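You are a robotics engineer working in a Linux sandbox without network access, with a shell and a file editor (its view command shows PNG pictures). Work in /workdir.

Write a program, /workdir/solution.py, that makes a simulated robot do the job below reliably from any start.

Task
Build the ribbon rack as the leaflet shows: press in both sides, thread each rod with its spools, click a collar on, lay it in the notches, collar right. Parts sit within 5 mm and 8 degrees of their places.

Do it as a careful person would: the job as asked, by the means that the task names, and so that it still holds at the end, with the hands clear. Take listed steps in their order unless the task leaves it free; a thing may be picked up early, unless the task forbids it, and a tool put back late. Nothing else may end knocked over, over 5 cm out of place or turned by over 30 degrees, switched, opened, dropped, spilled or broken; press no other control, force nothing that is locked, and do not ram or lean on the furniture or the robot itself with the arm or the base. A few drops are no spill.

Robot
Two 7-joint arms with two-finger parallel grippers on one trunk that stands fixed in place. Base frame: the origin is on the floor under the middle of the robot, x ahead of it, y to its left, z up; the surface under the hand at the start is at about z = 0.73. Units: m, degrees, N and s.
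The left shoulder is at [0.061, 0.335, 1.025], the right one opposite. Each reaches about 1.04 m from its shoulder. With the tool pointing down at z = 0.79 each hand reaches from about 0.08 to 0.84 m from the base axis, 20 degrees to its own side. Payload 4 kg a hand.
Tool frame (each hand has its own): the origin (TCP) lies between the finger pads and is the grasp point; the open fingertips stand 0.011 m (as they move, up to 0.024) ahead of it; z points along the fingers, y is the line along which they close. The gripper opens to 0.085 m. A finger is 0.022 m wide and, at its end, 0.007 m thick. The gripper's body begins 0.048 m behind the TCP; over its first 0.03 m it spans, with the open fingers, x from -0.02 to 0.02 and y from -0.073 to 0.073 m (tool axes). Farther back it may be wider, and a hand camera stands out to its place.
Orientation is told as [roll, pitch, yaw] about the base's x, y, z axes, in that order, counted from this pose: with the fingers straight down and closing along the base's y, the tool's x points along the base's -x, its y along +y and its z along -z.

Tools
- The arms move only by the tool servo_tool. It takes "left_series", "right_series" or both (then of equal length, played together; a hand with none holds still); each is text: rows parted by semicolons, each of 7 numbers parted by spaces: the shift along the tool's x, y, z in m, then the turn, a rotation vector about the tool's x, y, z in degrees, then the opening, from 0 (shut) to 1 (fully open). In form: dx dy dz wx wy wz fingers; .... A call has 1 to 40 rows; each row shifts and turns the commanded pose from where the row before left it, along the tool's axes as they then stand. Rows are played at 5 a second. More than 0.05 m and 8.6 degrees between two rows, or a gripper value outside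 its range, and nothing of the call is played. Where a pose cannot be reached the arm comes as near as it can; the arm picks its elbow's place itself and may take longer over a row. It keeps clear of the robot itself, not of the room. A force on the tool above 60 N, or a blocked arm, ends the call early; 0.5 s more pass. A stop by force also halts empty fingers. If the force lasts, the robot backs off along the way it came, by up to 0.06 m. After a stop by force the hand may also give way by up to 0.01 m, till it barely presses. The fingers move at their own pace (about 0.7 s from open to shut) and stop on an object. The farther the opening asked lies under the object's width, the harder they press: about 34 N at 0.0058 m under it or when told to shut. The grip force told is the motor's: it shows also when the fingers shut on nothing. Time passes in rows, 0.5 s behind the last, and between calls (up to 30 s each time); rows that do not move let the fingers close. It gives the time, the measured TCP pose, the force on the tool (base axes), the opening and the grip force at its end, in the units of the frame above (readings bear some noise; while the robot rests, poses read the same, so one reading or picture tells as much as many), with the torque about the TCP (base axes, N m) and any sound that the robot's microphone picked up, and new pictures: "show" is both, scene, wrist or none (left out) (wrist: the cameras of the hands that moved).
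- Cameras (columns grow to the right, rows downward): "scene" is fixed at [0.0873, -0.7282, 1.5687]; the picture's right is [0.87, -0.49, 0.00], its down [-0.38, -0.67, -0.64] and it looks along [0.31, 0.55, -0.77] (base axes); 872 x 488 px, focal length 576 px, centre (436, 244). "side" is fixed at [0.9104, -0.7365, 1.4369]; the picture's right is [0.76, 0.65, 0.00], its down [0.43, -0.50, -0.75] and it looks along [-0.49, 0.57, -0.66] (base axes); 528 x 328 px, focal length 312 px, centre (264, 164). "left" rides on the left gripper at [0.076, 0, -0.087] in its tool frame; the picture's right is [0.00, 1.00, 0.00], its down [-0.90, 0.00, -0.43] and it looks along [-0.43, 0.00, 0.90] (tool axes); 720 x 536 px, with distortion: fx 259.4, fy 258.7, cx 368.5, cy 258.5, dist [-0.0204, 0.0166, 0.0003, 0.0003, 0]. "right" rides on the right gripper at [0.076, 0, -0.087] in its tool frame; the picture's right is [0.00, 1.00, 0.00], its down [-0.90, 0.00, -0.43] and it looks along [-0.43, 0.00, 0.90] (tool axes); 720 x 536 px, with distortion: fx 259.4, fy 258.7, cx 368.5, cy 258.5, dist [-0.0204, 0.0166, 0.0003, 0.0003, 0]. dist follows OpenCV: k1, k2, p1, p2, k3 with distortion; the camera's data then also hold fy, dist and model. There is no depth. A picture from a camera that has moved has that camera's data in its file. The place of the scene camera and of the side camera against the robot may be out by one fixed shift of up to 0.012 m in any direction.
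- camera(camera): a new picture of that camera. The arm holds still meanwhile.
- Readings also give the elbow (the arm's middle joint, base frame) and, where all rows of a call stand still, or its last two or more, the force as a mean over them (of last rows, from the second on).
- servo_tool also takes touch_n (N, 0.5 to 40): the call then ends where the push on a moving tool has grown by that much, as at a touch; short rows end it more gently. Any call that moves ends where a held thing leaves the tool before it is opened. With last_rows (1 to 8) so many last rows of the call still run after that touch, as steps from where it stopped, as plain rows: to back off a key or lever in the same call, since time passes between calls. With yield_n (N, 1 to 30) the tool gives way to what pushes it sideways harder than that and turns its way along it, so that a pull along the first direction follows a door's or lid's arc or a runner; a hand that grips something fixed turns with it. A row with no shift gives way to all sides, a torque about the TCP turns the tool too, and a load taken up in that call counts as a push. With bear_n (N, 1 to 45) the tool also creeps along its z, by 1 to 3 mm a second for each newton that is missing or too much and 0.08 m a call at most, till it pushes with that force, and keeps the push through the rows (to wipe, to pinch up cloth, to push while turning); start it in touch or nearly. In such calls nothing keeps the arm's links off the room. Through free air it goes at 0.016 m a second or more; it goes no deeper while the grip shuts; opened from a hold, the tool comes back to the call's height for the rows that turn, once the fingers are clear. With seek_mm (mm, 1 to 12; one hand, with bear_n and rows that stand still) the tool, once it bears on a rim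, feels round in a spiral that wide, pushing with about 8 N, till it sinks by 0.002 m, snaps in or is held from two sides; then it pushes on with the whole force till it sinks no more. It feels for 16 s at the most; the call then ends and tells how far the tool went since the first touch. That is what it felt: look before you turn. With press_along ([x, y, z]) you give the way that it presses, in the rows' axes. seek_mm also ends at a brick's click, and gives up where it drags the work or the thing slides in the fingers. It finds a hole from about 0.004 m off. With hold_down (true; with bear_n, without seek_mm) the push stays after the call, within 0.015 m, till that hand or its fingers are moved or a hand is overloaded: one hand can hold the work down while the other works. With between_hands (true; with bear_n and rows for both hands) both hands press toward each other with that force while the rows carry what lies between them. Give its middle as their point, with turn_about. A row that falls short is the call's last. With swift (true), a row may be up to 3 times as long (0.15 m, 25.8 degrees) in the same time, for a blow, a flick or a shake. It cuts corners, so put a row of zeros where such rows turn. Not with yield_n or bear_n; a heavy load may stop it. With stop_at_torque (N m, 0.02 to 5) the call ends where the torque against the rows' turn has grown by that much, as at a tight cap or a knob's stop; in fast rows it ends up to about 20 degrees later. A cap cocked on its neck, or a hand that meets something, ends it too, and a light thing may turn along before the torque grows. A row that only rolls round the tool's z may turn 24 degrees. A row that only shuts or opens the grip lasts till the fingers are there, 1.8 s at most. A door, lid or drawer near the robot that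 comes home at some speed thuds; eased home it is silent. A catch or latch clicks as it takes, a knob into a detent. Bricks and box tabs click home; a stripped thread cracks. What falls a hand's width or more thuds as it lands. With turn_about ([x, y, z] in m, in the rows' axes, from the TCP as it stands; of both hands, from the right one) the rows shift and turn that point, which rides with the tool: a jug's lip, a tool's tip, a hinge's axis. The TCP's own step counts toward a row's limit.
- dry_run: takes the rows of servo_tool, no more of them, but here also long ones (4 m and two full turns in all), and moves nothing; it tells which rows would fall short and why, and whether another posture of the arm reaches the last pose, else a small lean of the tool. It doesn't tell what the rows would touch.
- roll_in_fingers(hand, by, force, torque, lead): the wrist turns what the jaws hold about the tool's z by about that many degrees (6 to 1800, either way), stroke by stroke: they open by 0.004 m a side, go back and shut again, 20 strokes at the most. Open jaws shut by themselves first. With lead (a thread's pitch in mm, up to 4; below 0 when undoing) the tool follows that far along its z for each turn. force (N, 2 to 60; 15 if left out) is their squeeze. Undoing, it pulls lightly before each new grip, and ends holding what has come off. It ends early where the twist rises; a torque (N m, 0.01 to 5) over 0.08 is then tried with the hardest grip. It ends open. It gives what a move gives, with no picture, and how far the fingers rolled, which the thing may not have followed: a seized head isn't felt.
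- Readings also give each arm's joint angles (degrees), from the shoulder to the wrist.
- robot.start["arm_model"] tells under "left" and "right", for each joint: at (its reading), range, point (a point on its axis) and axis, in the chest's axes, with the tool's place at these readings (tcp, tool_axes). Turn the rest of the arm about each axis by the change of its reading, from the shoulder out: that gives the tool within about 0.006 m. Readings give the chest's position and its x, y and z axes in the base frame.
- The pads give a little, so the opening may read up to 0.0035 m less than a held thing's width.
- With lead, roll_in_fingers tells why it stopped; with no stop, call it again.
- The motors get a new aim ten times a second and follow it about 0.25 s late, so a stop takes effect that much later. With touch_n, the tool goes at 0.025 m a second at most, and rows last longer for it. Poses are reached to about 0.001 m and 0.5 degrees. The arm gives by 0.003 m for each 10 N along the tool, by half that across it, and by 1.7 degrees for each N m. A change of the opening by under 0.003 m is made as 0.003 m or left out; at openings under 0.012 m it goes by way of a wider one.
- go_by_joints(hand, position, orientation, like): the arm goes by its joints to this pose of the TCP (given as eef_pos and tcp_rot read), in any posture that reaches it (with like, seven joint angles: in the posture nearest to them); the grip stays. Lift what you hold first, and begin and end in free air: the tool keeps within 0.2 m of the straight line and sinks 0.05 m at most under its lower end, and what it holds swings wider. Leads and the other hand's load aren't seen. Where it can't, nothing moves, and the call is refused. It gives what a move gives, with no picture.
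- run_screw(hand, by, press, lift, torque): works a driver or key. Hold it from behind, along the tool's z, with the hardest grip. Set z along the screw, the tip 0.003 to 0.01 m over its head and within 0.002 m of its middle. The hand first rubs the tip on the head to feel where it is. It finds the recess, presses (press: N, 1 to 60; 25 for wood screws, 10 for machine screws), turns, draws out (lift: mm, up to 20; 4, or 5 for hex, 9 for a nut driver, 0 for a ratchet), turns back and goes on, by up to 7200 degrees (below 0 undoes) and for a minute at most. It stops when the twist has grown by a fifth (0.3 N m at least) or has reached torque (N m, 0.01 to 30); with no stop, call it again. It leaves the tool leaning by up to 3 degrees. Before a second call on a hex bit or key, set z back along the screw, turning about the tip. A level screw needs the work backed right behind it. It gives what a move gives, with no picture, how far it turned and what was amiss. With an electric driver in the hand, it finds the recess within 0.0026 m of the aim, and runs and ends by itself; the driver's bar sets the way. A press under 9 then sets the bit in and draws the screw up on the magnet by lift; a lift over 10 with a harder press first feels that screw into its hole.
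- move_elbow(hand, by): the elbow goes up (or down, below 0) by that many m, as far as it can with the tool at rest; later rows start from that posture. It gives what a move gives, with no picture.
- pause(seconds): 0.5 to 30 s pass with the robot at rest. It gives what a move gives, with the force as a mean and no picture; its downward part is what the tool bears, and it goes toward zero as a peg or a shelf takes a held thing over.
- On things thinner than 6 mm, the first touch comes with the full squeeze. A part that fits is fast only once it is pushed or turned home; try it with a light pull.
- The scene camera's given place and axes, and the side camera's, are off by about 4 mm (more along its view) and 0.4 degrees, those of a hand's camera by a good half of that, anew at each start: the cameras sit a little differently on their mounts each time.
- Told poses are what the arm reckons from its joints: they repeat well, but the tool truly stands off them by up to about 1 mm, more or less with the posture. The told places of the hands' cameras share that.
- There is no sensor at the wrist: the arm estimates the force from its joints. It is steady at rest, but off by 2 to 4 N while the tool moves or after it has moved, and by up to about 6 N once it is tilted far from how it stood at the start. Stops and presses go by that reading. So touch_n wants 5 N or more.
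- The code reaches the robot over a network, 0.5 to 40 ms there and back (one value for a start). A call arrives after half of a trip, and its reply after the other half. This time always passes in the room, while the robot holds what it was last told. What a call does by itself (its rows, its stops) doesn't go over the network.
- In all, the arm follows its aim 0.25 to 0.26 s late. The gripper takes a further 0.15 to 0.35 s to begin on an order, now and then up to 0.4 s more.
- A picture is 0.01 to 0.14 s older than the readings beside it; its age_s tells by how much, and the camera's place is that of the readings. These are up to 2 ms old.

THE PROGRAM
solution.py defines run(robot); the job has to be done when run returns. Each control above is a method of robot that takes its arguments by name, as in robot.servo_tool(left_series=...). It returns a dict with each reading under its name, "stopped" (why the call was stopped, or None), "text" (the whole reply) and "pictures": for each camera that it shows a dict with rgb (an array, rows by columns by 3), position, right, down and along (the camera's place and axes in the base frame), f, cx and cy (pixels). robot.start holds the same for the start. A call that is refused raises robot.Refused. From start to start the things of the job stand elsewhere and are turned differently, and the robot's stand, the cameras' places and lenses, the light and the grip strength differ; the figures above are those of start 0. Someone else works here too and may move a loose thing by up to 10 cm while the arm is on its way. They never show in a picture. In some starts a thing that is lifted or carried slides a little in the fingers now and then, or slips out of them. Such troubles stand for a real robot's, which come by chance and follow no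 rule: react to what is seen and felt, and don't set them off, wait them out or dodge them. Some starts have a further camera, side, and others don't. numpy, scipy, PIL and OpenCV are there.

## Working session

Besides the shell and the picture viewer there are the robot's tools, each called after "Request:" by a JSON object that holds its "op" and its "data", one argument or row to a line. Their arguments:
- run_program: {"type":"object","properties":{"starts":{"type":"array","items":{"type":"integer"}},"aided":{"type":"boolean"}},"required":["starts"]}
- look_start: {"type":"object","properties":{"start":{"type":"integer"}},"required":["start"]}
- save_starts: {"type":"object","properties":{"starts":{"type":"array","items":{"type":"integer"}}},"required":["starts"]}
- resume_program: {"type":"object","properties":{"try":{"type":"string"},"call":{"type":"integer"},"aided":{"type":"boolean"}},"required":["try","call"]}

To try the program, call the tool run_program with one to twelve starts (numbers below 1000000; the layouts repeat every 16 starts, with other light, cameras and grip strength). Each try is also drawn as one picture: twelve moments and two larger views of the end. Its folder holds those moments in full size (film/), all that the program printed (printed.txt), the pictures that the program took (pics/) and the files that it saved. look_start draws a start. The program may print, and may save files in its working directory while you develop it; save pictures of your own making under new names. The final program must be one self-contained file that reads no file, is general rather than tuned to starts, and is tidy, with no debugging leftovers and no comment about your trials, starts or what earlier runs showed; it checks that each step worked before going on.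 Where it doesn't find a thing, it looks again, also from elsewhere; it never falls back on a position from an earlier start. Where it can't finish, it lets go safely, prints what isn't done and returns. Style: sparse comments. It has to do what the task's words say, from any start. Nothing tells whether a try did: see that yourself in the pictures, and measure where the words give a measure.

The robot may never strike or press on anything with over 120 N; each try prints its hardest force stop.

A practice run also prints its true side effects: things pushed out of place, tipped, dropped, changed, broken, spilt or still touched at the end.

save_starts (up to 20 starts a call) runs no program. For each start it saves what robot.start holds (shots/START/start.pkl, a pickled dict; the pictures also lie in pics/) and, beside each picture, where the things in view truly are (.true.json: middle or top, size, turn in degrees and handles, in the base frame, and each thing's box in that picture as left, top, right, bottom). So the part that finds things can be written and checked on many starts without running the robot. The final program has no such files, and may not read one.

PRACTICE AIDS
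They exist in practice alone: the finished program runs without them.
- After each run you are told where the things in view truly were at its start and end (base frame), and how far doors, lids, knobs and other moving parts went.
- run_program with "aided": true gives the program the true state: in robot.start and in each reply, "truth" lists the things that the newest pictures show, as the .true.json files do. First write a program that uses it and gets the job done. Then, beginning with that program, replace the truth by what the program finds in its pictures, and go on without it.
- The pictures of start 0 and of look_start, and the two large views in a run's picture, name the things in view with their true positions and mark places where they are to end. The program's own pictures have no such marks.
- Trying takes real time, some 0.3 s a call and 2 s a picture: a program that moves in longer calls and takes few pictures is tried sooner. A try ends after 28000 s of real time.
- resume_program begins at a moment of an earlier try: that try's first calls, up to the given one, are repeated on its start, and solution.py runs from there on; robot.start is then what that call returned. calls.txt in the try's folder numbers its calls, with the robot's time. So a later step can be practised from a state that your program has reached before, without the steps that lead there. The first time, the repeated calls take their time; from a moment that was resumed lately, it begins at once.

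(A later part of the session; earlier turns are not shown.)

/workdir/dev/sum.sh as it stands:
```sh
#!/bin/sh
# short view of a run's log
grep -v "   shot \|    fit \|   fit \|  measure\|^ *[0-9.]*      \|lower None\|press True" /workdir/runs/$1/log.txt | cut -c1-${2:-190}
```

```bash
cd /workdir && ls && cat mk.sh && wc -l src/*.py && sh dev/sum.sh 036_start102 150 | head -120
```

```text
__pycache__
dev
lib0.py
mk.sh
mont.py
pics
runs
shots
solution.py
src
start0
v
#!/bin/sh
cd /workdir; if [ "$1" = final ]; then cat src/*.py > solution.py; else cat src/*.py dev/debug.py $@ > solution.py; fi; python3 -m py_compile solution.py && wc -l solution.py
   231 src/00_head.py
   169 src/10_arm.py
   320 src/20_parts.py
   357 src/30_vision.py
   331 src/40_scene.py
   244 src/50_plan.py
   532 src/60_job.py
  2184 total
   0.0 SURVEY
  42.4   search missing | rods (array([101.4, 118.9,  23.8]), array([101.6, -26.1,  24.1])) (array([-94.3, 174.8,  19.9]), array([ 49.6, 184.2,   4.6]
  42.4 STAND 2
  42.4   TAKE rod [-22.3 180.9  11.6] 2.14 left az45 tilt35 cam-0.4 in part [-16.6   6.7  48.5] open 19
  95.5 STAND 1
  95.5   TAKE rod [102.   47.5  22.9] 2.17 left az196 tilt18 cam+0.1 in part [-9.3  7.5 23. ] open 50
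 142.3 TROUBLE stand the rod is not where it should be
 142.3 LOOK_AGAIN
 178.8   review 0/0 0/0 0/0 0/0 0/0 0/0 0/0 0/0 92/1056 63/686 67/724 32/566 75/690 75/658 87/413 85/437 80/400 88/612 79/508 82/503 89/572 81/306 6/6
 178.8   search rod (array([115.8, 368.7,  24.6]), array([-0.9, -0.5,  0.2])) white spool (array([ 81.2, 364. ,  10. ]), array([-0., -0.,  1.]))
 178.8 STAND 1
 178.8   TAKE rod [115.8 368.7  24.6] 0.98 left az209 tilt25 cam-0.4 in part [ 5.5  3.5 56.6] open 27
 225.8 PRESS_SIDE left
 225.8   TAKE side [   4.6 -124.1   48.2] 1.94 right az179 tilt7 cam+0.1 in part [21.2  0.  75.9] open 18
 246.2 TROUBLE press_side the right arm fell short
 246.2 PRESS_SIDE left
 378.6 TROUBLE press_side the side does not go in
 378.6 PUT_AWAY <<run_path>.Arm object at 0x7fde5604c190>
 390.9 LOOK_AGAIN
 427.5   review 0/0 0/0 0/0 0/0 0/0 0/0 0/0 0/0 83/1166 59/693 11/748 69/699 76/621 75/778 86/382 83/421 76/437 85/668 74/367 76/318 91/536 82/300 79/
 427.5   search side (array([   5.2, -110.7,   17.9]), array([0. , 1. , 0.1]))
 427.5 STAND 1
 477.2 TROUBLE stand the side had to be pushed free
 477.2 LOOK_AGAIN
 515.1   review 0/0 0/0 0/0 0/0 0/0 0/0 0/0 0/0 89/1167 62/755 20/751 64/609 74/712 73/714 87/378 85/472 86/418 89/610 74/300 77/439 91/587 76/322 82/
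 515.1   search side (array([ -75.2, -111.8,   16. ]), array([-0. ,  1. ,  0.1]))
 515.1 STAND 1
 515.1   TAKE side [ -75.2 -111.8   16. ] 2.81 right az94 tilt38 cam+0.6 in part [ 61.5 -14.1 104.1] open 77
 562.3 PRESS_SIDE left
 562.3   TAKE side [   4.7 -174.    48.2] 3.09 right az179 tilt7 cam+0.1 in part [21.2 -0.  75.9] open 18
 609.8 PRESS_SIDE right
 609.8   TAKE side [   4.4 -123.5   47.6] 0.03 right az62 tilt0 cam-0.0 in part [22. -0. 76.] open 26
 651.8 THREAD rod
 651.8   TAKE green spool [  44.4 -430.     9.5] 0.16 right az219 tilt37 cam+0.6 in part [-3.8 -3.2 13.3] open 66
 686.0 THREAD rod
 686.0   TAKE pink spool [-105.3 -249.3   10.2] 0.41 right az99 tilt38 cam+0.6 in part [-0.7  4.2 12.5] open 66
 702.7 TROUBLE thread the pink spool slipped out of the fingers
 702.7 LOOK_AGAIN
 737.9   review 0/0 0/0 0/0 0/0 0/0 0/0 0/0 0/0 68/1989 70/640 82/615 82/613 45/546 81/617 70/600 83/410 81/434 79/388 89/608 78/497 79/489 90/587 82/
 737.9   search pink spool (array([-119.3, -162.2,   10.4]), array([0., 0., 1.]))
 737.9 THREAD rod
 737.9   TAKE pink spool [-119.3 -162.2   10.4] 0.36 left az169 tilt37 cam+0.6 in part [-3.6  0.6 11.7] open 66
 772.1 THREAD rod
 772.1   TAKE gold spool [-10.5 355.9   9.9] 0.27 left az100 tilt38 cam+0.6 in part [-0.7  4.2 12.5] open 66
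 802.1 THREAD rod
 802.1   TAKE blue spool [-95.5 281.8  10.2] 0.36 left az89 tilt37 cam+0.6 in part [ 0.   4.3 12.5] open 66
 826.7 THREAD rod
 826.7   TAKE collar [ -0.6 203.1   3.9] 0.39 left az129 tilt14 cam+0.3 in part [-2.8  3.4 22.4] open 46
 852.2 CLICK_COLLAR rod
 868.0 LAY rod
 868.0   TAKE rod [-104.6  135.4   74.6] 1.91 right az293 tilt60 cam-0.9 in part [ 4.2 -9.5 76. ] open 66
 905.6 THREAD rod
 905.6   TAKE blue spool [  61.  -341.2    9.9] 0.18 right az99 tilt38 cam+0.6 in part [-0.7  4.2 12.5] open 66
 940.9 THREAD rod
 940.9   TAKE white spool [-132.6 -390.6   10.2] 0.47 right az250 tilt37 cam+0.6 in part [-1.5 -4.  12.5] open 66
 975.6 THREAD rod
 975.6   TAKE pink spool [-105.5  355.9   10.2] 0.34 right az270 tilt38 cam+0.6 in part [ 0.  -4.3 12.5] open 66
1003.9 THREAD rod
1003.9   TAKE red spool [ -10.3 -248.9   10.1] 0.31 right az249 tilt38 cam+0.6 in part [-1.5 -4.  12.5] open 66
1031.5 THREAD rod
1031.5   TAKE collar [-90.6 201.3   4.4] 0.43 right az230 tilt14 cam+0.3 in part [-2.7 -3.2 21.5] open 46
1057.0 CLICK_COLLAR rod
1071.1 LAY rod
1071.1   TAKE rod [ -5.8 135.4  73.5] 3.39 left az77 tilt70 cam+0.9 in part [ 2.3 11.  74.1] open 66
1109.5 THREAD rod
1109.5   TAKE red spool [188.9 300.1   9.5] 0.18 left az147 tilt38 cam+0.6 in part [-4.3  2.5 13.3] open 66
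1140.8 THREAD rod
1140.8   TAKE gold spool [ 152.8 -383.6    9.4] 0.47 right az140 tilt38 cam+0.6 in part [-3.8  3.2 13.3] open 66
1177.5 THREAD rod
1177.5   TAKE green spool [-10.4 270.9   9.8] 0.29 right az259 tilt37 cam+0.6 in part [-0.7 -4.2 12.5] open 66
1207.0 THREAD rod
1207.0   TAKE white spool [ 81.4 363.8  10. ] 0.44 left az240 tilt38 cam+0.6 in part [-2.2 -3.7 12.5] open 66
1239.8 THREAD rod
1239.8   TAKE collar [ 89.8 200.9   3.5] 0.72 left az143 tilt14 cam+0.3 in part [-3.8  2.2 22.4] open 46
1266.7 CLICK_COLLAR rod
1284.1 LAY rod
1284.1   TAKE rod [ 94.3 135.5  76. ] 3.00 left az96 tilt59 cam+0.9 in part [-1.1 10.3 76. ] open 66
1316.6 INSPECT
1325.5   review 45/44 34/44 58/44 53/857 48/867 53/843 45/845 lost
1325.5 WITHDRAW
1332.2 END [] cpu 169
```

```bash
cd /workdir && cat src/00_head.py src/10_arm.py src/20_parts.py
```

```text
"""Builds the ribbon rack: two sides pressed into the base, three threaded rods in their notches."""
import collections
import contextlib
import copy
import functools
import itertools

import cv2
import numpy as np
from scipy import ndimage
from scipy.spatial.transform import Rotation

MM = 0.001
AHEAD, LEFT, UP = np.eye(3)
TOOL_DOWN = np.diag([-1.0, 1.0, -1.0])
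CAMERA_ON_TOOL = np.array([0.076, 0.0, -0.087])
FULL_GAP = 0.085


class Trouble(Exception):
    """A step did not work out; it may be tried again."""


class OutOfReach(Trouble):
    """The arm did not get to the pose."""


# ---------------------------------------------------------------- geometry

def vec(*values):
    return np.array(values, float)


def mm(*values):
    return MM * np.array(values, float)


def norm(v):
    return np.linalg.norm(v, axis=-1)


def unit(v):
    return v / np.maximum(norm(v), 1e-12)[..., None]


def grid(*axes):
    return np.stack(np.meshgrid(*axes, indexing="ij"), -1)


def turn(rotvec):
    return cv2.Rodrigues(np.asarray(rotvec, float))[0]


def turn_of(R):
    return Rotation.from_matrix(R).as_rotvec()


def about(axis, degrees):
    return turn(axis * np.radians(degrees))


def angle(a, b):
    return np.degrees(np.arccos(np.clip(np.sum(unit(a) * unit(b), -1), -1, 1)))


def swing(a, b):
    """The least turn that takes direction a to direction b."""
    axis = np.cross(unit(a), unit(b))
    if norm(axis) < 1e-9:
        axis = np.cross(a, [0.3, 0.5, 0.8])
    return about(unit(axis), angle(a, b))


def leaning(azimuth, tilt, camera_on_top=True):
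    """Tool axes with the hand `tilt` degrees off the vertical, toward `azimuth` from its fingers."""
    flip = TOOL_DOWN if camera_on_top else np.diag([1.0, -1.0, -1.0])
    return about(UP, azimuth) @ about(LEFT, tilt) @ flip


class Pose:
    def __init__(self, p, R=None):
        self.p = np.array(p, float)
        self.R = np.eye(3) if R is None else np.array(R, float)

    def __matmul__(self, other):
        if isinstance(other, Pose):
            return Pose(self.p + self.R @ other.p, self.R @ other.R)
        return np.asarray(other, float) @ self.R.T + self.p

    @property
    def inv(self):
        return Pose(-self.R.T @ self.p, self.R.T)

    @property
    def axis(self):
        return self.R[:, 2]

    def local(self, points):
        return (np.asarray(points, float) - self.p) @ self.R

    def shifted(self, by):
        return Pose(self.p + by, self.R)

    def advanced(self, by):
        return self.shifted(by * self.axis)

    def nudged(self, twist):
        return Pose(self.p + twist[:3], turn(twist[3:]) @ self.R)

    def twist_to(self, other):
        return np.r_[other.p - self.p, turn_of(other.R @ self.R.T)]


HERE = Pose(np.zeros(3))


def spun(axis, degrees):
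    return Pose(np.zeros(3), about(axis, degrees))


class Solid:
    """A box, or a cylinder along its own z."""

    def __init__(self, pose, half, is_round=False):
        self.pose, self.half, self.is_round = pose, np.array(half, float), is_round

    def at(self, pose):
        return Solid(pose @ self.pose, self.half, self.is_round)

    def distance(self, points):
        q = self.pose.local(points)
        if self.is_round:
            out = np.stack([np.hypot(q[..., 0], q[..., 1]), np.abs(q[..., 2])], -1) - self.half[1:]
        else:
            out = np.abs(q) - self.half
        return norm(np.maximum(out, 0)) + np.minimum(out.max(-1), 0)

    def hides(self, eye, points, grown):
        half = self.half + grown
        start = self.pose.local(eye)
        ray = self.pose.local(points) - start + 1e-12
        near, far = (-half - start) / ray, (half - start) / ray
        enter, leave = np.minimum(near, far), np.maximum(near, far)
        if self.is_round:
            a, b = np.sum(ray[:, :2] ** 2, 1), ray[:, :2] @ start[:2]
            root = np.sqrt(np.maximum(b * b - a * (start[:2] @ start[:2] - half[0] ** 2), 0))
            enter[:, :2], leave[:, :2] = ((-b - root) / a)[:, None], ((-b + root) / a)[:, None]
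        return np.maximum(enter.max(1), 0) < np.minimum(leave.min(1), 1)

    def beads(self):
        """Balls (x, y, z, radius) that fill the solid, with bare points on its corners."""
        r = self.half.min()
        steps = [np.linspace(r - h, h - r, 1 + int(np.ceil(1.4 * (h - r) / r))) for h in self.half]
        centres = np.array(list(itertools.product(*steps)))
        corners = np.array(list(itertools.product((-1, 1), repeat=3))) * self.half
        if self.is_round:
            spokes = circle(1, 0, 12)[0]
            if self.half[0] > r:
                centres = spokes * (self.half[0] - r)
            corners = np.vstack([spokes * self.half[0] + end * self.half[2] * UP for end in (-1, 1)])
        return np.c_[self.pose @ np.vstack([centres, corners]), [r] * len(centres) + [0] * len(corners)]


def box(x, y, z):
    """From the spans along x, y and z in mm."""
    spans = np.sort(mm(x, y, z))
    return Solid(Pose(spans.mean(1)), np.ptp(spans, axis=1) / 2)


def drum(radius, low, high):
    return Solid(Pose(mm(0, 0, (low + high) / 2)), mm(radius, radius, (high - low) / 2), True)


def circle(radius, height, count):
    """Points on a circle round z, and its tangents there."""
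    a = np.arange(count) * 2 * np.pi / count
    spokes = np.c_[np.cos(a), np.sin(a), 0 * a]
    return radius * spokes + height * UP, np.cross(UP, spokes)


def line(a, b, spacing):
    count = max(1, int(norm(b - a) / spacing))
    share = (np.arange(count) + 1) / (count + 1)
    return a + share[:, None] * (b - a), np.tile(unit(b - a), (count, 1))


def clearance(tools, beads, solids, enough=0.03):
    """For each tool pose, the least distance from the beads that ride with it to the solids."""
    R, p = np.array([t.R for t in tools]), np.array([t.p for t in tools])
    points = (beads[:, :3] @ R.transpose(0, 2, 1) + p[:, None]).reshape(-1, 3)
    radii = np.tile(beads[:, 3], len(tools))
    low, high = (points - radii[:, None] - enough).T.copy(), (points + radii[:, None] + enough).T.copy()
    least = np.full(len(points), enough)
    for solid in solids:
        extent = np.abs(solid.pose.R) @ solid.half
        near = np.flatnonzero(low[2] < solid.pose.p[2] + extent[2])
        for i in (1, 0):
            near = near[(low[i, near] < solid.pose.p[i] + extent[i]) & (high[i, near] > solid.pose.p[i] - extent[i])]
        if len(near):
            least[near] = np.minimum(least[near], solid.distance(points[near]) - radii[near])
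    return least.reshape(len(tools), -1).min(1)


# ---------------------------------------------------------------- the hand's shape

def fingertip(gap):
    """How far the fingertips stand ahead of the TCP."""
    return np.interp(gap, mm(0, 20, 40, 55, 70, 85), mm(24, 23.7, 22, 19.7, 16.2, 11))


@functools.lru_cache(None)
def hand_solids(gap_mm):
    """Fingers, palm, camera and wrist in the tool frame."""
    def link(a, b, width, thickness):
        a, b = mm(0, *a), mm(0, *b)
        return Solid(Pose((a + b) / 2, swing(UP, b - a)), mm(width, thickness, norm(b - a) / MM + 8) / 2)

    h, t = gap_mm / 2, fingertip(gap_mm * MM) / MM
    elbow = (58 + 8 * gap_mm / 85, -65 - 25 * gap_mm / 85)
    finger = [box((-11, 11), (h, h + 7), (t - 37, t - 3)), box((-7, 7), (h, h + 7), (t - 7, t)),
              box((-9, 9), (h + 3, h + 14), (t - 42, t - 6)), link((h + 9, t - 30), (h + 26, t - 50), 24, 13),
              link((h + 26, t - 50), elbow, 28, 14), link((13, -78), (h + 7.5, t - 44), 40, 12)]
    body = [box((-20, 20), (-26, 26), (-90, -49)), box((-20, 20), (-62, 62), (-108, -68)), drum(38, -150, -88),
            drum(48, -350, -135), box((62, 96), (-20, 20), (-117, -84)), box((30, 80), (-20, 20), (-140, -100)),
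            box((-56, -30), (-20, 20), (-120, -82)), box((30, 80), (-47, 47), (-165, -138))]
    return finger + [part.at(spun(UP, 180)) for part in finger] + body


@functools.lru_cache(None)
def hand_beads(gap_mm):
    return np.vstack([solid.beads() for solid in hand_solids(gap_mm)])


# ---------------------------------------------------------------- one arm

def turns(angles):
    """Turns about z, y and z in a row, for an array of such triples."""
    return Rotation.from_euler("ZYZ", angles, degrees=True).as_matrix()


def resample(path, step, degrees):
    """Poses along the path, at most so far apart, easing in and out."""
    twists = [a.twist_to(b) for a, b in zip(path, path[1:])]
    ends = np.cumsum([0] + [max(norm(t[:3]) / step, np.degrees(norm(t[3:])) / degrees, 1e-6) for t in twists])
    pace = np.ones(int(np.ceil(ends[-1] + 0.99)) if ends[-1] > 0.5 else 1)
    pace[[0, -1]] = 0.5
    poses = []
    for s in np.cumsum(pace) / pace.sum() * ends[-1]:
        i = min(np.searchsorted(ends, s) - 1, len(twists) - 1)
        poses.append(path[i].nudged(twists[i] * (s - ends[i]) / (ends[i + 1] - ends[i])))
    return poses


def camera_pose(picture):
    axes = np.transpose([picture[key] for key in ("right", "down", "along")])
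    return Pose(picture["position"], Rotation.from_matrix(axes).as_matrix())


class Arm:
    MOUNT_SPREAD = 3, 0.5

    def __init__(self, robot, name):
        self.robot, self.name, self.reading = robot, name, robot.start
        self.opening = min(self.gap, FULL_GAP)
        self.bias = np.zeros(6)
        self.lens = Pose(CAMERA_ON_TOOL, self.pose.R.T @ camera_pose(robot.start["pictures"][name]).R)
        self.mount = HERE
        self.held = self.hold = self.width = None
        self.heard, self.shunned = "", []
        model = robot.start["arm_model"][name]
        chest = Pose(robot.start["chest position"], np.transpose(robot.start["chest axes"]))
        points, axes = chest @ model["point"], np.array(model["axis"]) @ chest.R.T
        self.shoulder = points[1]
        links = np.diff([points[1], points[3], points[5], chest @ model["tcp"]], axis=0)
        self.lengths = norm(links)
        self.signs = np.sign([axes[0] @ UP, 1, 1, 1, axes[4] @ links[1], 1, axes[6] @ links[2]])

    def read(self, what):
        return np.array(self.reading[f"{self.name}_{what}"], float)

    @property
    def pose(self):
        axes = Rotation.from_euler("xyz", self.read("tcp_rot"), degrees=True).as_matrix()
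        return Pose(self.read("eef_pos"), axes @ TOOL_DOWN).nudged(self.bias)

    @property
    def gap(self):
        return float(self.read("finger_gap"))

    @property
    def force(self):
        return self.read("contact_force")

    @property
    def joints(self):
        return self.read("joint angles") * self.signs

    @property
    def is_contorted(self):
        """Whether the shoulder is bent the wrong way round, which leaves it little room to turn."""
        return self.joints[1] < -12

    def wrists(self, tools):
        """Where the wrist is at these poses, seen from the shoulder."""
        return np.array([tool.p - self.lengths[2] * tool.axis for tool in tools]) - self.shoulder

    def postures(self, tools):
        """Joint angles that reach these poses with the elbow up."""
        R, wrist = np.array([tool.R for tool in tools]), self.wrists(tools)
        upper, fore, _ = self.lengths
        elbow = np.arccos(np.clip((norm(wrist) ** 2 - upper ** 2 - fore ** 2) / (2 * upper * fore), -1, 1))
        lift = np.arctan2(norm(wrist[:, :2]), wrist[:, 2])
        lift -= np.arctan2(fore * np.sin(elbow), upper + fore * np.cos(elbow))
        heading, lift, elbow = np.degrees([np.arctan2(wrist[:, 1], wrist[:, 0]), lift, elbow])
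        M = turns(np.c_[heading, lift + elbow, 0 * lift]).transpose(0, 2, 1) @ R
        twist, roll = np.arctan2(M[:, 1, 2], M[:, 0, 2]), np.arctan2(-M[:, 2, 1], M[:, 2, 0])
        bend = np.arccos(np.clip(M[:, 2, 2], -1, 1))
        return np.c_[heading, lift, 0 * lift, elbow, np.degrees([twist, bend, roll]).T]

    def strain(self, tools):
        """0 for poses that come easily, above 1 for those out of reach or too near the other arm."""
        _, lift, _, elbow, twist, bend, roll = self.postures(tools).T
        apart = norm(self.wrists(tools)[:, :2] + self.shoulder[:2] * [0, 2])
        across = -np.sign(self.shoulder[1]) * np.array([tool.p[1] for tool in tools])
        return np.max([(30 - lift) / 22, (45 - elbow) / 27, (elbow - 120) / 22, (np.abs(twist) - 100) / 60,
                       (bend - 90) / 22, (25 - bend) / 30, (np.abs(roll) - 125) / 40, (0.34 - apart) / 0.12,
                       (across - 0.25) / 0.22, 0 * lift], axis=0)

    def effort(self, start, tools):
        """The cost of turning the wrist from the start to each of these poses."""
        return 0.001 * np.abs(self.postures(tools) - self.postures([start]))[:, 4:].sum(1)

    def drawn_in(self, tool):
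        """The pose, drawn toward the shoulder as far as it takes to keep the elbow bent."""
        wrist = self.wrists([tool])[0]
        limit = np.sqrt(max((0.99 * self.lengths[:2].sum()) ** 2 - wrist[2] ** 2, 0))
        return tool.shifted(min(limit - norm(wrist[:2]), 0) * unit(wrist * [1, 1, 0]))

    def sweep(self, goal, count):
        """The tool's poses if all joints turned evenly from here to the goal."""
        joints = self.joints
        for i in (1, 5):
            if joints[i] < 0:
                joints[i - 1:i + 2] = (joints[i - 1:i + 2] * [1, -1, 1] + [360, 180, 360]) % 360 - 180
        q = np.linspace(joints, self.postures([goal])[0], count)
        upper = turns(q[:, :3])
        fore = upper @ turns(q[:, 2:5] * [0, 1, 0])
        hand = fore @ turns(q[:, 4:] + [0, 0, 180])
        poses = list(map(Pose, self.shoulder + np.stack([upper, fore, hand], -1)[:, :, 2] @ self.lengths, hand))
        errors = np.linspace(poses[0].twist_to(self.pose), poses[-1].twist_to(goal), count)
        return [pose.nudged(error) for pose, error in zip(poses, errors)]

    def rows(self, start, poses):
        rows = [[*a.local(b.p), *np.degrees(turn_of(a.R.T @ b.R)), self.opening / FULL_GAP]
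                for a, b in zip([start] + poses, poses)]
        return {f"{self.name}_series": ";".join(" ".join(f"{value:.5f}" for value in row) for row in rows)}

    def note(self, reading):
        self.reading = reading
        self.heard += "".join(text for text in reading["text"].splitlines() if text.startswith("heard"))
        return reading["stopped"]

    def play(self, poses, **options):
        """Returns why the rows were stopped, if they were."""
        start = self.pose
        for i in range(0, len(poses), 40):
            stopped = self.note(self.robot.servo_tool(**self.rows(start, poses[i:i + 40]), **options))
            if stopped:
                return stopped
            start = poses[i:i + 40][-1]

    def reaches(self, path):
        poses = resample([self.pose] + path, 0.08, 20)
        reply = self.robot.dry_run(**self.rows(self.pose, poses[::-1][::1 + len(poses) // 40][::-1]))
        return "would fall short" not in reply["text"]

    def move(self, *path, speed=0.2, **options):
        poses = resample([self.pose, *path], speed / 5, 6.5 if self.held else 8)
        return self.play(poses + poses[-1:] * 2, **options)

    def shift(self, by, speed=0.1, **options):
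        return self.move(self.pose.shifted(by), speed=speed, **options)

    def swing_to(self, target):
        orientation = Rotation.from_matrix(target.R @ TOOL_DOWN).as_euler("xyz", degrees=True)
        like = self.postures([target])[0] * self.signs
        try:
            return self.note(self.robot.go_by_joints(hand=self.name, position=target.p.tolist(),
                                                     orientation=orientation.tolist(), like=like.tolist()))
        except self.robot.Refused as refusal:
            return str(refusal)

    def set_fingers(self, opening):
        self.opening = float(np.clip(opening, 0, FULL_GAP))
        self.play([self.pose] * 3)

    def beads(self, *gaps):
        """The hand as it is, and at these other gaps, with its load."""
        beads = [hand_beads(gap) for gap in {round(gap / MM) for gap in (self.gap, *gaps)}]
        return np.vstack(beads + [solid.at(self.hold).beads() for solid in (self.held.shape if self.held else [])])


# ---------------------------------------------------------------- the kit's parts

def joined(pieces):
    return tuple(np.vstack(column) for column in zip(*pieces))


def loop(corners, spacing):
    corners = mm(*corners)
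    return [line(a, b, spacing * MM) for a, b in zip(corners, np.roll(corners, -1, axis=0))]


def rectangle(x, y, z, spacing):
    return loop([(x[0], y[0], z), (x[1], y[0], z), (x[1], y[1], z), (x[0], y[1], z)], spacing)


def prism(profile, half):
    """The edges of a board with this profile in x and z, without those it stands on."""
    faces = [edge for y in (-half, half) for edge in loop([(x, y, z) for x, z in profile], 7)[:-1]]
    return faces + [line(mm(x, -half, z), mm(x, half, z), 3.3 * MM) for x, z in profile[1:-1]]


def hoop(radius, height, density=1):
    return circle(radius * MM, height * MM, int(density * (10 + 1.2 * radius)))


def flanks(eye, radius, low, high):
    """The two lines that bound a cylinder round z as seen from the eye."""
    share = radius * MM / max(norm(eye[:2]), 1e-6)
    if share > 0.7:
        return []
    toward = unit(eye * [1, 1, 0])
    feet = [radius * MM * (share * toward + side * np.sqrt(1 - share ** 2) * np.cross(UP, toward)) for side in (-1, 1)]
    return [line(foot + low * MM * UP, foot + high * MM * UP, 3.5 * MM) for foot in feet]


def end_arc(eye, radius, height, outward):
    """The half of a rounded end's rim that stands against the background."""
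    points, tangents = hoop(radius, height)
    keep = points[:, :2] @ eye[:2] * outward * (eye[2] - height * MM) < 0
    return points[keep], tangents[keep]


class Part:
    """Its pose is None while its place is not known; `sure` is the share of its outline that a picture must show.
    Probes are (point in mm, colour, weight): that colour shows there or, with a weight below 0, does not."""
    CENTRE = mm(0, 0, 0)
    sure = 0.45
    shape = []
    marks = []
    last_seen = None

    def __init__(self, pose=None):
        self.pose = pose

    def __str__(self):
        return type(self).__name__.lower()

    def lose(self):
        self.last_seen, self.pose = self.centre, None

    @property
    def solids(self):
        return [solid.at(self.pose) for solid in self.shape] if self.pose else []

    @property
    def beads(self):
        """Balls that fill it, in its own frame."""
        beads = np.vstack([solid.beads() for solid in self.shape])
        return beads[beads[:, 3] > 0]

    @property
    def centre(self):
        return self.pose @ self.CENTRE

    def edges(self, eye):
        return self.marks

    def own_outline(self, eye):
        points, tangents = joined(self.edges(eye))
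        seen = np.ones(len(points), bool)
        for solid in self.shape:
            seen &= ~solid.hides(eye, points, -0.25 * MM)
        return points[seen], tangents[seen]

    def outline(self, eye):
        """Points on the edges that the eye sees of this part, and the edges' directions."""
        points, tangents = self.own_outline(self.pose.local(eye))
        return self.pose @ points, tangents @ self.pose.R.T


class Side(Part):
    """Origin under its middle, level with the ends of the tabs; the high end is toward +x."""
    HIGH_STEP = 61.5
    STEPS = [(-62, -92, -31, 65), (0, -31, 31, 81), (62, 31, 92, 97)]
    shape = [box((-92, 92), (-5, 5), (10, 47))] + [box(x, (-5, 5), (0, 10)) for x in ((-75, -47), (25, 74.5))] + [
        box(x, (-5, 5), (46, z)) for notch, start, end, top in STEPS
        for x, z in (((start, notch - 6), top), ((notch + 6, end), top), ((start, end), top - 18))]
    profile = [(-92, 10)] + [corner for notch, start, end, top in STEPS for corner in (
        (start, top), (notch - 8.4, top), (notch - 5.4, top - 5), (notch - 5.4, top - 18), (notch + 5.4, top - 18),
        (notch + 5.4, top - 5), (notch + 8.4, top), (end, top))] + [(92, 10)]
    marks = prism(profile, 5)
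    CENTRE = mm(0, 0, 48.5)
    probes = [((notch + x, 0, z), "wood", weight) for notch, _, _, top in STEPS for x in (-23, 0, 23)
              for z, weight in ((16, 1), (38, 1), (top - 6 - 18 * (x == 0), 1), (top + 10, -1), (-10, -1))]
    probes += [((x, 0, z), "wood", -1) for x, z in ((-102, 20), (-102, 55), (102, 20), (102, 55), (102, 90))]

    @property
    def upright(self):
        return angle(self.pose.axis, UP) < 15

    @property
    def rests(self):
        """On its tabs or, if it has fallen over, on the face that is down."""
        if not self.pose or self.upright:
            return [(HERE, range(-21, 22, 3))]
        face = np.sign(self.pose.R[2, 1])
        return [(Pose(mm(0, 48.5 * face, 5), about(AHEAD, 90 * face)), range(0, 360, 30))]


class Base(Part):
    """Origin in the middle of its top; the red lip is toward -x. Sides pressed into it count as part of it."""
    HEIGHT = 18
    SEATS = {"left": Pose(mm(3.75, 61.5, -10)), "right": Pose(mm(3.75, -61.5, -10))}
    BOARD = [box((-104, 104), (-80, 80), (-HEIGHT, 0)), box((-102, -92), (-50, 50), (0, 5))]
    marks = rectangle((-104, 104), (-80, 80), 0, 9)
    marks += [edge for x in ((-71.5, -43), (28.5, 79)) for y in (-61.5, 61.5)
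              for edge in rectangle(x, (y - 5.45, y + 5.45), 0, 4)]
    rests = [(Pose(mm(0, 0, HEIGHT)), range(-24, 25, 3))]

    def __init__(self, pose=None):
        super().__init__(pose)
        self.filled = []

    @property
    def shape(self):
        return self.BOARD + [solid.at(self.SEATS[place]) for place in self.filled for solid in Side.shape]

    def edges(self, eye):
        return self.marks + [(self.SEATS[place] @ points, tangents)
                             for place in self.filled for points, tangents in Side.marks]

    def seat(self, place):
        return self.pose @ self.SEATS[place]

    def notches(self, row):
        """Where a rod lies, collar to the right; row 0 is at the back."""
        x, _, _, top = Side.STEPS[2 - row]
        stub = self.SEATS["left"].p * [1, 0, 1] + mm(x, Rod.LENGTH / 2 - 0.5, top - 13.5)
        return self.pose @ Pose(stub, about(AHEAD, 90))


class Block(Part):
    """Holds a rod upright. Origin in the middle of its top."""
    HEIGHT, DEPTH = 22, 18
    shape = [box((-14, 14), (-14, 14), (-HEIGHT, 0))]
    marks = rectangle((-14, 14), (-14, 14), 0, 4) + [hoop(5, 0)]

    @property
    def seat(self):
        return self.pose @ Pose(mm(0, 0, -self.DEPTH))


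class Rails(Block):
    """Two strips that hold a side upright."""
    HEIGHT = DEPTH = 9
    shape = [box((-69, 69), (-13, 13), (-HEIGHT, 0))]
    marks = [edge for y in (-9.4, 9.4) for edge in rectangle((-69, 69), (y - 3.7, y + 3.7), 0, 6)]


class Leaflet(Part):
    """Origin in the middle of its lower edge, x to the right, y up the page; the marks are its view from above."""
    ROWS, CELLS = (97, 66, 35), (108.7, 120.4, 132.1, 143.8)
    shape = [box((-216, 216), (0, 312), (-120, 0))]
    marks = rectangle((85, 166), (9, 125), 0, 4)
    marks += [edge for y in ROWS for edge in rectangle((103, 149.5), (y - 12, y + 12), 0, 4)]


class Ring(Part):
    """A spool or a collar: origin in the middle, z along the bore."""
    RADIUS = HUB = BORE = HEIGHT = 0

    @property
    def rests(self):
        """Flat, propped on an edge, and on its rim."""
        middle = mm(0, 0, self.HEIGHT / 2)
        return [(Pose(middle), [0]), (Pose(middle, about(LEFT, 20)), range(0, 360, 30)),
                (Pose(mm(0, 0, self.RADIUS), about(LEFT, 90)), range(0, 180, 10))]

    @property
    def probes(self):
        """With the near face at +z and x toward the eye."""
        r, h, spokes = self.RADIUS, self.HEIGHT / 2, circle(1, 0, 8)[0]
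        inside = [*(0.75 * r * spokes + h * UP), *(0.9 * r * spokes[[-1, 0, 1]] - 0.5 * h * UP)]
        outside = [(r + 5) * spoke - np.sign(spoke[0].round(1)) * (h + 2) * UP for spoke in spokes]
        hub = [(self.HUB + self.BORE) / 2 * spoke + h * UP for spoke in spokes if self.HUB > self.BORE]
        kinds = (inside, self.colour, 1), (outside, self.colour, -1), (hub, "wood", 0.7)
        return [(point, colour, weight) for points, colour, weight in kinds for point in points]

    def girth(self):
        """Points round the body, and the normals there."""
        spokes = circle(1, 0, 24)[0]
        return spokes * self.RADIUS * MM, spokes

    def skin(self):
        """Points where its colour shows, and the normals there."""
        points = circle((self.RADIUS + self.HUB) / 2 * MM, 0, 16)[0]
        faces = [(points + self.HEIGHT / 2 * MM * face, np.tile(face, (16, 1))) for face in (UP, -UP)]
        return joined(faces + [self.girth()])

    def bore_rim(self, eye, height):
        """The stretch of the bore's rim at one end that the eye sees against the opening at the other."""
        points, tangents = hoop(self.BORE, height, 1.5)
        beyond = points - (eye - points) * 2 * height * MM / (eye[2] - height * MM + 1e-9)
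        keep = norm(beyond[:, :2]) < (self.BORE + 0.05) * MM
        return points[keep], tangents[keep]


class Spool(Ring):
    RADIUS, HUB, BORE, HEIGHT = 25, 10.5, 6.15, 22
    shape = [drum(RADIUS, -11, 11)]

    def __init__(self, colour):
        super().__init__()
        self.colour = colour

    def __str__(self):
        return f"{self.colour} spool"

    def edges(self, eye):
        near = np.copysign(self.HEIGHT / 2, eye[2])
        return [hoop(radius, near) for radius in (self.RADIUS, self.HUB, self.BORE)] + [hoop(self.RADIUS, -near)]

    def own_outline(self, eye):
        return joined([super().own_outline(eye), self.bore_rim(eye, -np.copysign(self.HEIGHT / 2, eye[2]))])


class Collar(Ring):
    RADIUS, HUB, BORE, HEIGHT = 15, 4.6, 4.6, 12
    shape = [drum(RADIUS, -6, 6)]
    colour = "black"

    def own_outline(self, eye):
        """Black on black does not show: only its silhouette, and the bore where the eye sees through it."""
        near, pieces = np.copysign(self.HEIGHT / 2, eye[2]), flanks(eye, self.RADIUS, -6, 6)
        for height in (near, -near):
            points, tangents = hoop(self.RADIUS, height, 2)
            keep = (np.sum(unit(eye - points) * unit(points * [1, 1, 0]), 1) > 0) == (height != near)
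            pieces += [(points[keep], tangents[keep]), self.bore_rim(eye, height)]
        return joined(pieces)


class Rod(Part):
    """Origin at the end of the stub, z toward the tip."""
    LENGTH, FLANGE = 145, 26
    CENTRE = mm(0, 0, LENGTH / 2)
    SECTIONS = [(4.5, 0, 18), (17, 18, FLANGE), (5.5, FLANGE, 115), (4.5, 115, 141), (2.5, 141, LENGTH)]

    def __init__(self, pose=None):
        super().__init__(pose)
        self.row, self.rings, self.fastened = None, [], False

    @property
    def sure(self):
        return 0.42 if self.rings else 0.52

    @classmethod
    def radius_at(cls, height):
        return next(radius for radius, _, high in cls.SECTIONS if height < high + 2)

    def level(self, index):
        """Where along the rod the ring with this index begins."""
        return self.FLANGE + sum(ring.HEIGHT for ring in self.rings[:index])

    def ring_pose(self, index, ring):
        return self.pose @ Pose(mm(0, 0, self.level(index) + ring.HEIGHT / 2))

    @property
    def rests(self):
        if self.fastened:
            return [(Pose(mm(-self.LENGTH / 2, 0, Spool.RADIUS), about(LEFT, 90)), range(0, 360, 6))]
        return [(Pose(mm(-self.LENGTH / 2, 0, 19), about(LEFT, 95.8)), range(0, 360, 30))]

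    @property
    def sections(self):
        return self.SECTIONS + [(ring.RADIUS, self.level(i), self.level(i + 1)) for i, ring in enumerate(self.rings)]

    @property
    def shape(self):
        return [drum(*section) for section in self.sections]

    @property
    def probes(self):
        """With x toward the eye: the spools' colours, or wood with none beside it."""
        if self.rings:
            return [(about(UP, around) @ vec(ring.RADIUS, 0, self.level(i) + along), ring.colour, 1)
                    for i, ring in enumerate(self.rings[:4]) for around in (-42, 0, 42) for along in (5, 17)]
        marks = [(0, z, 1) for z in range(3, 145, 10)] + [(-13, 22, 1.5), (13, 22, 1.5), (0, 152, -2), (0, -7, -0.5)]
        marks += [(y, z, -0.8) for z in range(50, 145, 22) for y in (-9, 9)]
        return [((0, y, z), "wood", weight) for y, z, weight in marks]

    @property
    def tip(self):
        return self.pose @ mm(0, 0, self.LENGTH)

    def edges(self, eye):
        rims = [hoop(radius, z) for radius, low, high in self.sections if radius > 6 for z in (low, high)]
        ends = [end_arc(eye, 3.9, 0, -1), end_arc(eye, 2.5, self.LENGTH, 1)]
        if angle(eye - mm(0, 0, self.LENGTH), UP) > 116:
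            ends.append(end_arc(eye, 4.5, 141, 1))
        return rims + ends + sum((flanks(eye, *section) for section in self.sections if section[0] > 3), [])


class Pads(Part):
    """The edges of the fully open finger pads, in the tool frame."""
    marks = [line(mm(*a) * [1, side, 1], mm(*b) * [1, side, 1], 1.5 * MM) for side in (-1, 1) for a, b in (
        ((-10.5, 42.6, -25), (-10.5, 42.6, 5)), ((-6, 42.6, 10.2), (7, 42.6, 10.2)),
        ((11.5, 43.7, -26), (11.5, 43.7, 4)), ((11.5, 49.3, -26), (11.5, 49.3, 5)),
        ((11.5, 44, -27.6), (11.5, 49, -27.6)), ((11.5, 42.5, 7.1), (11.5, 48, 7.1)))]
```

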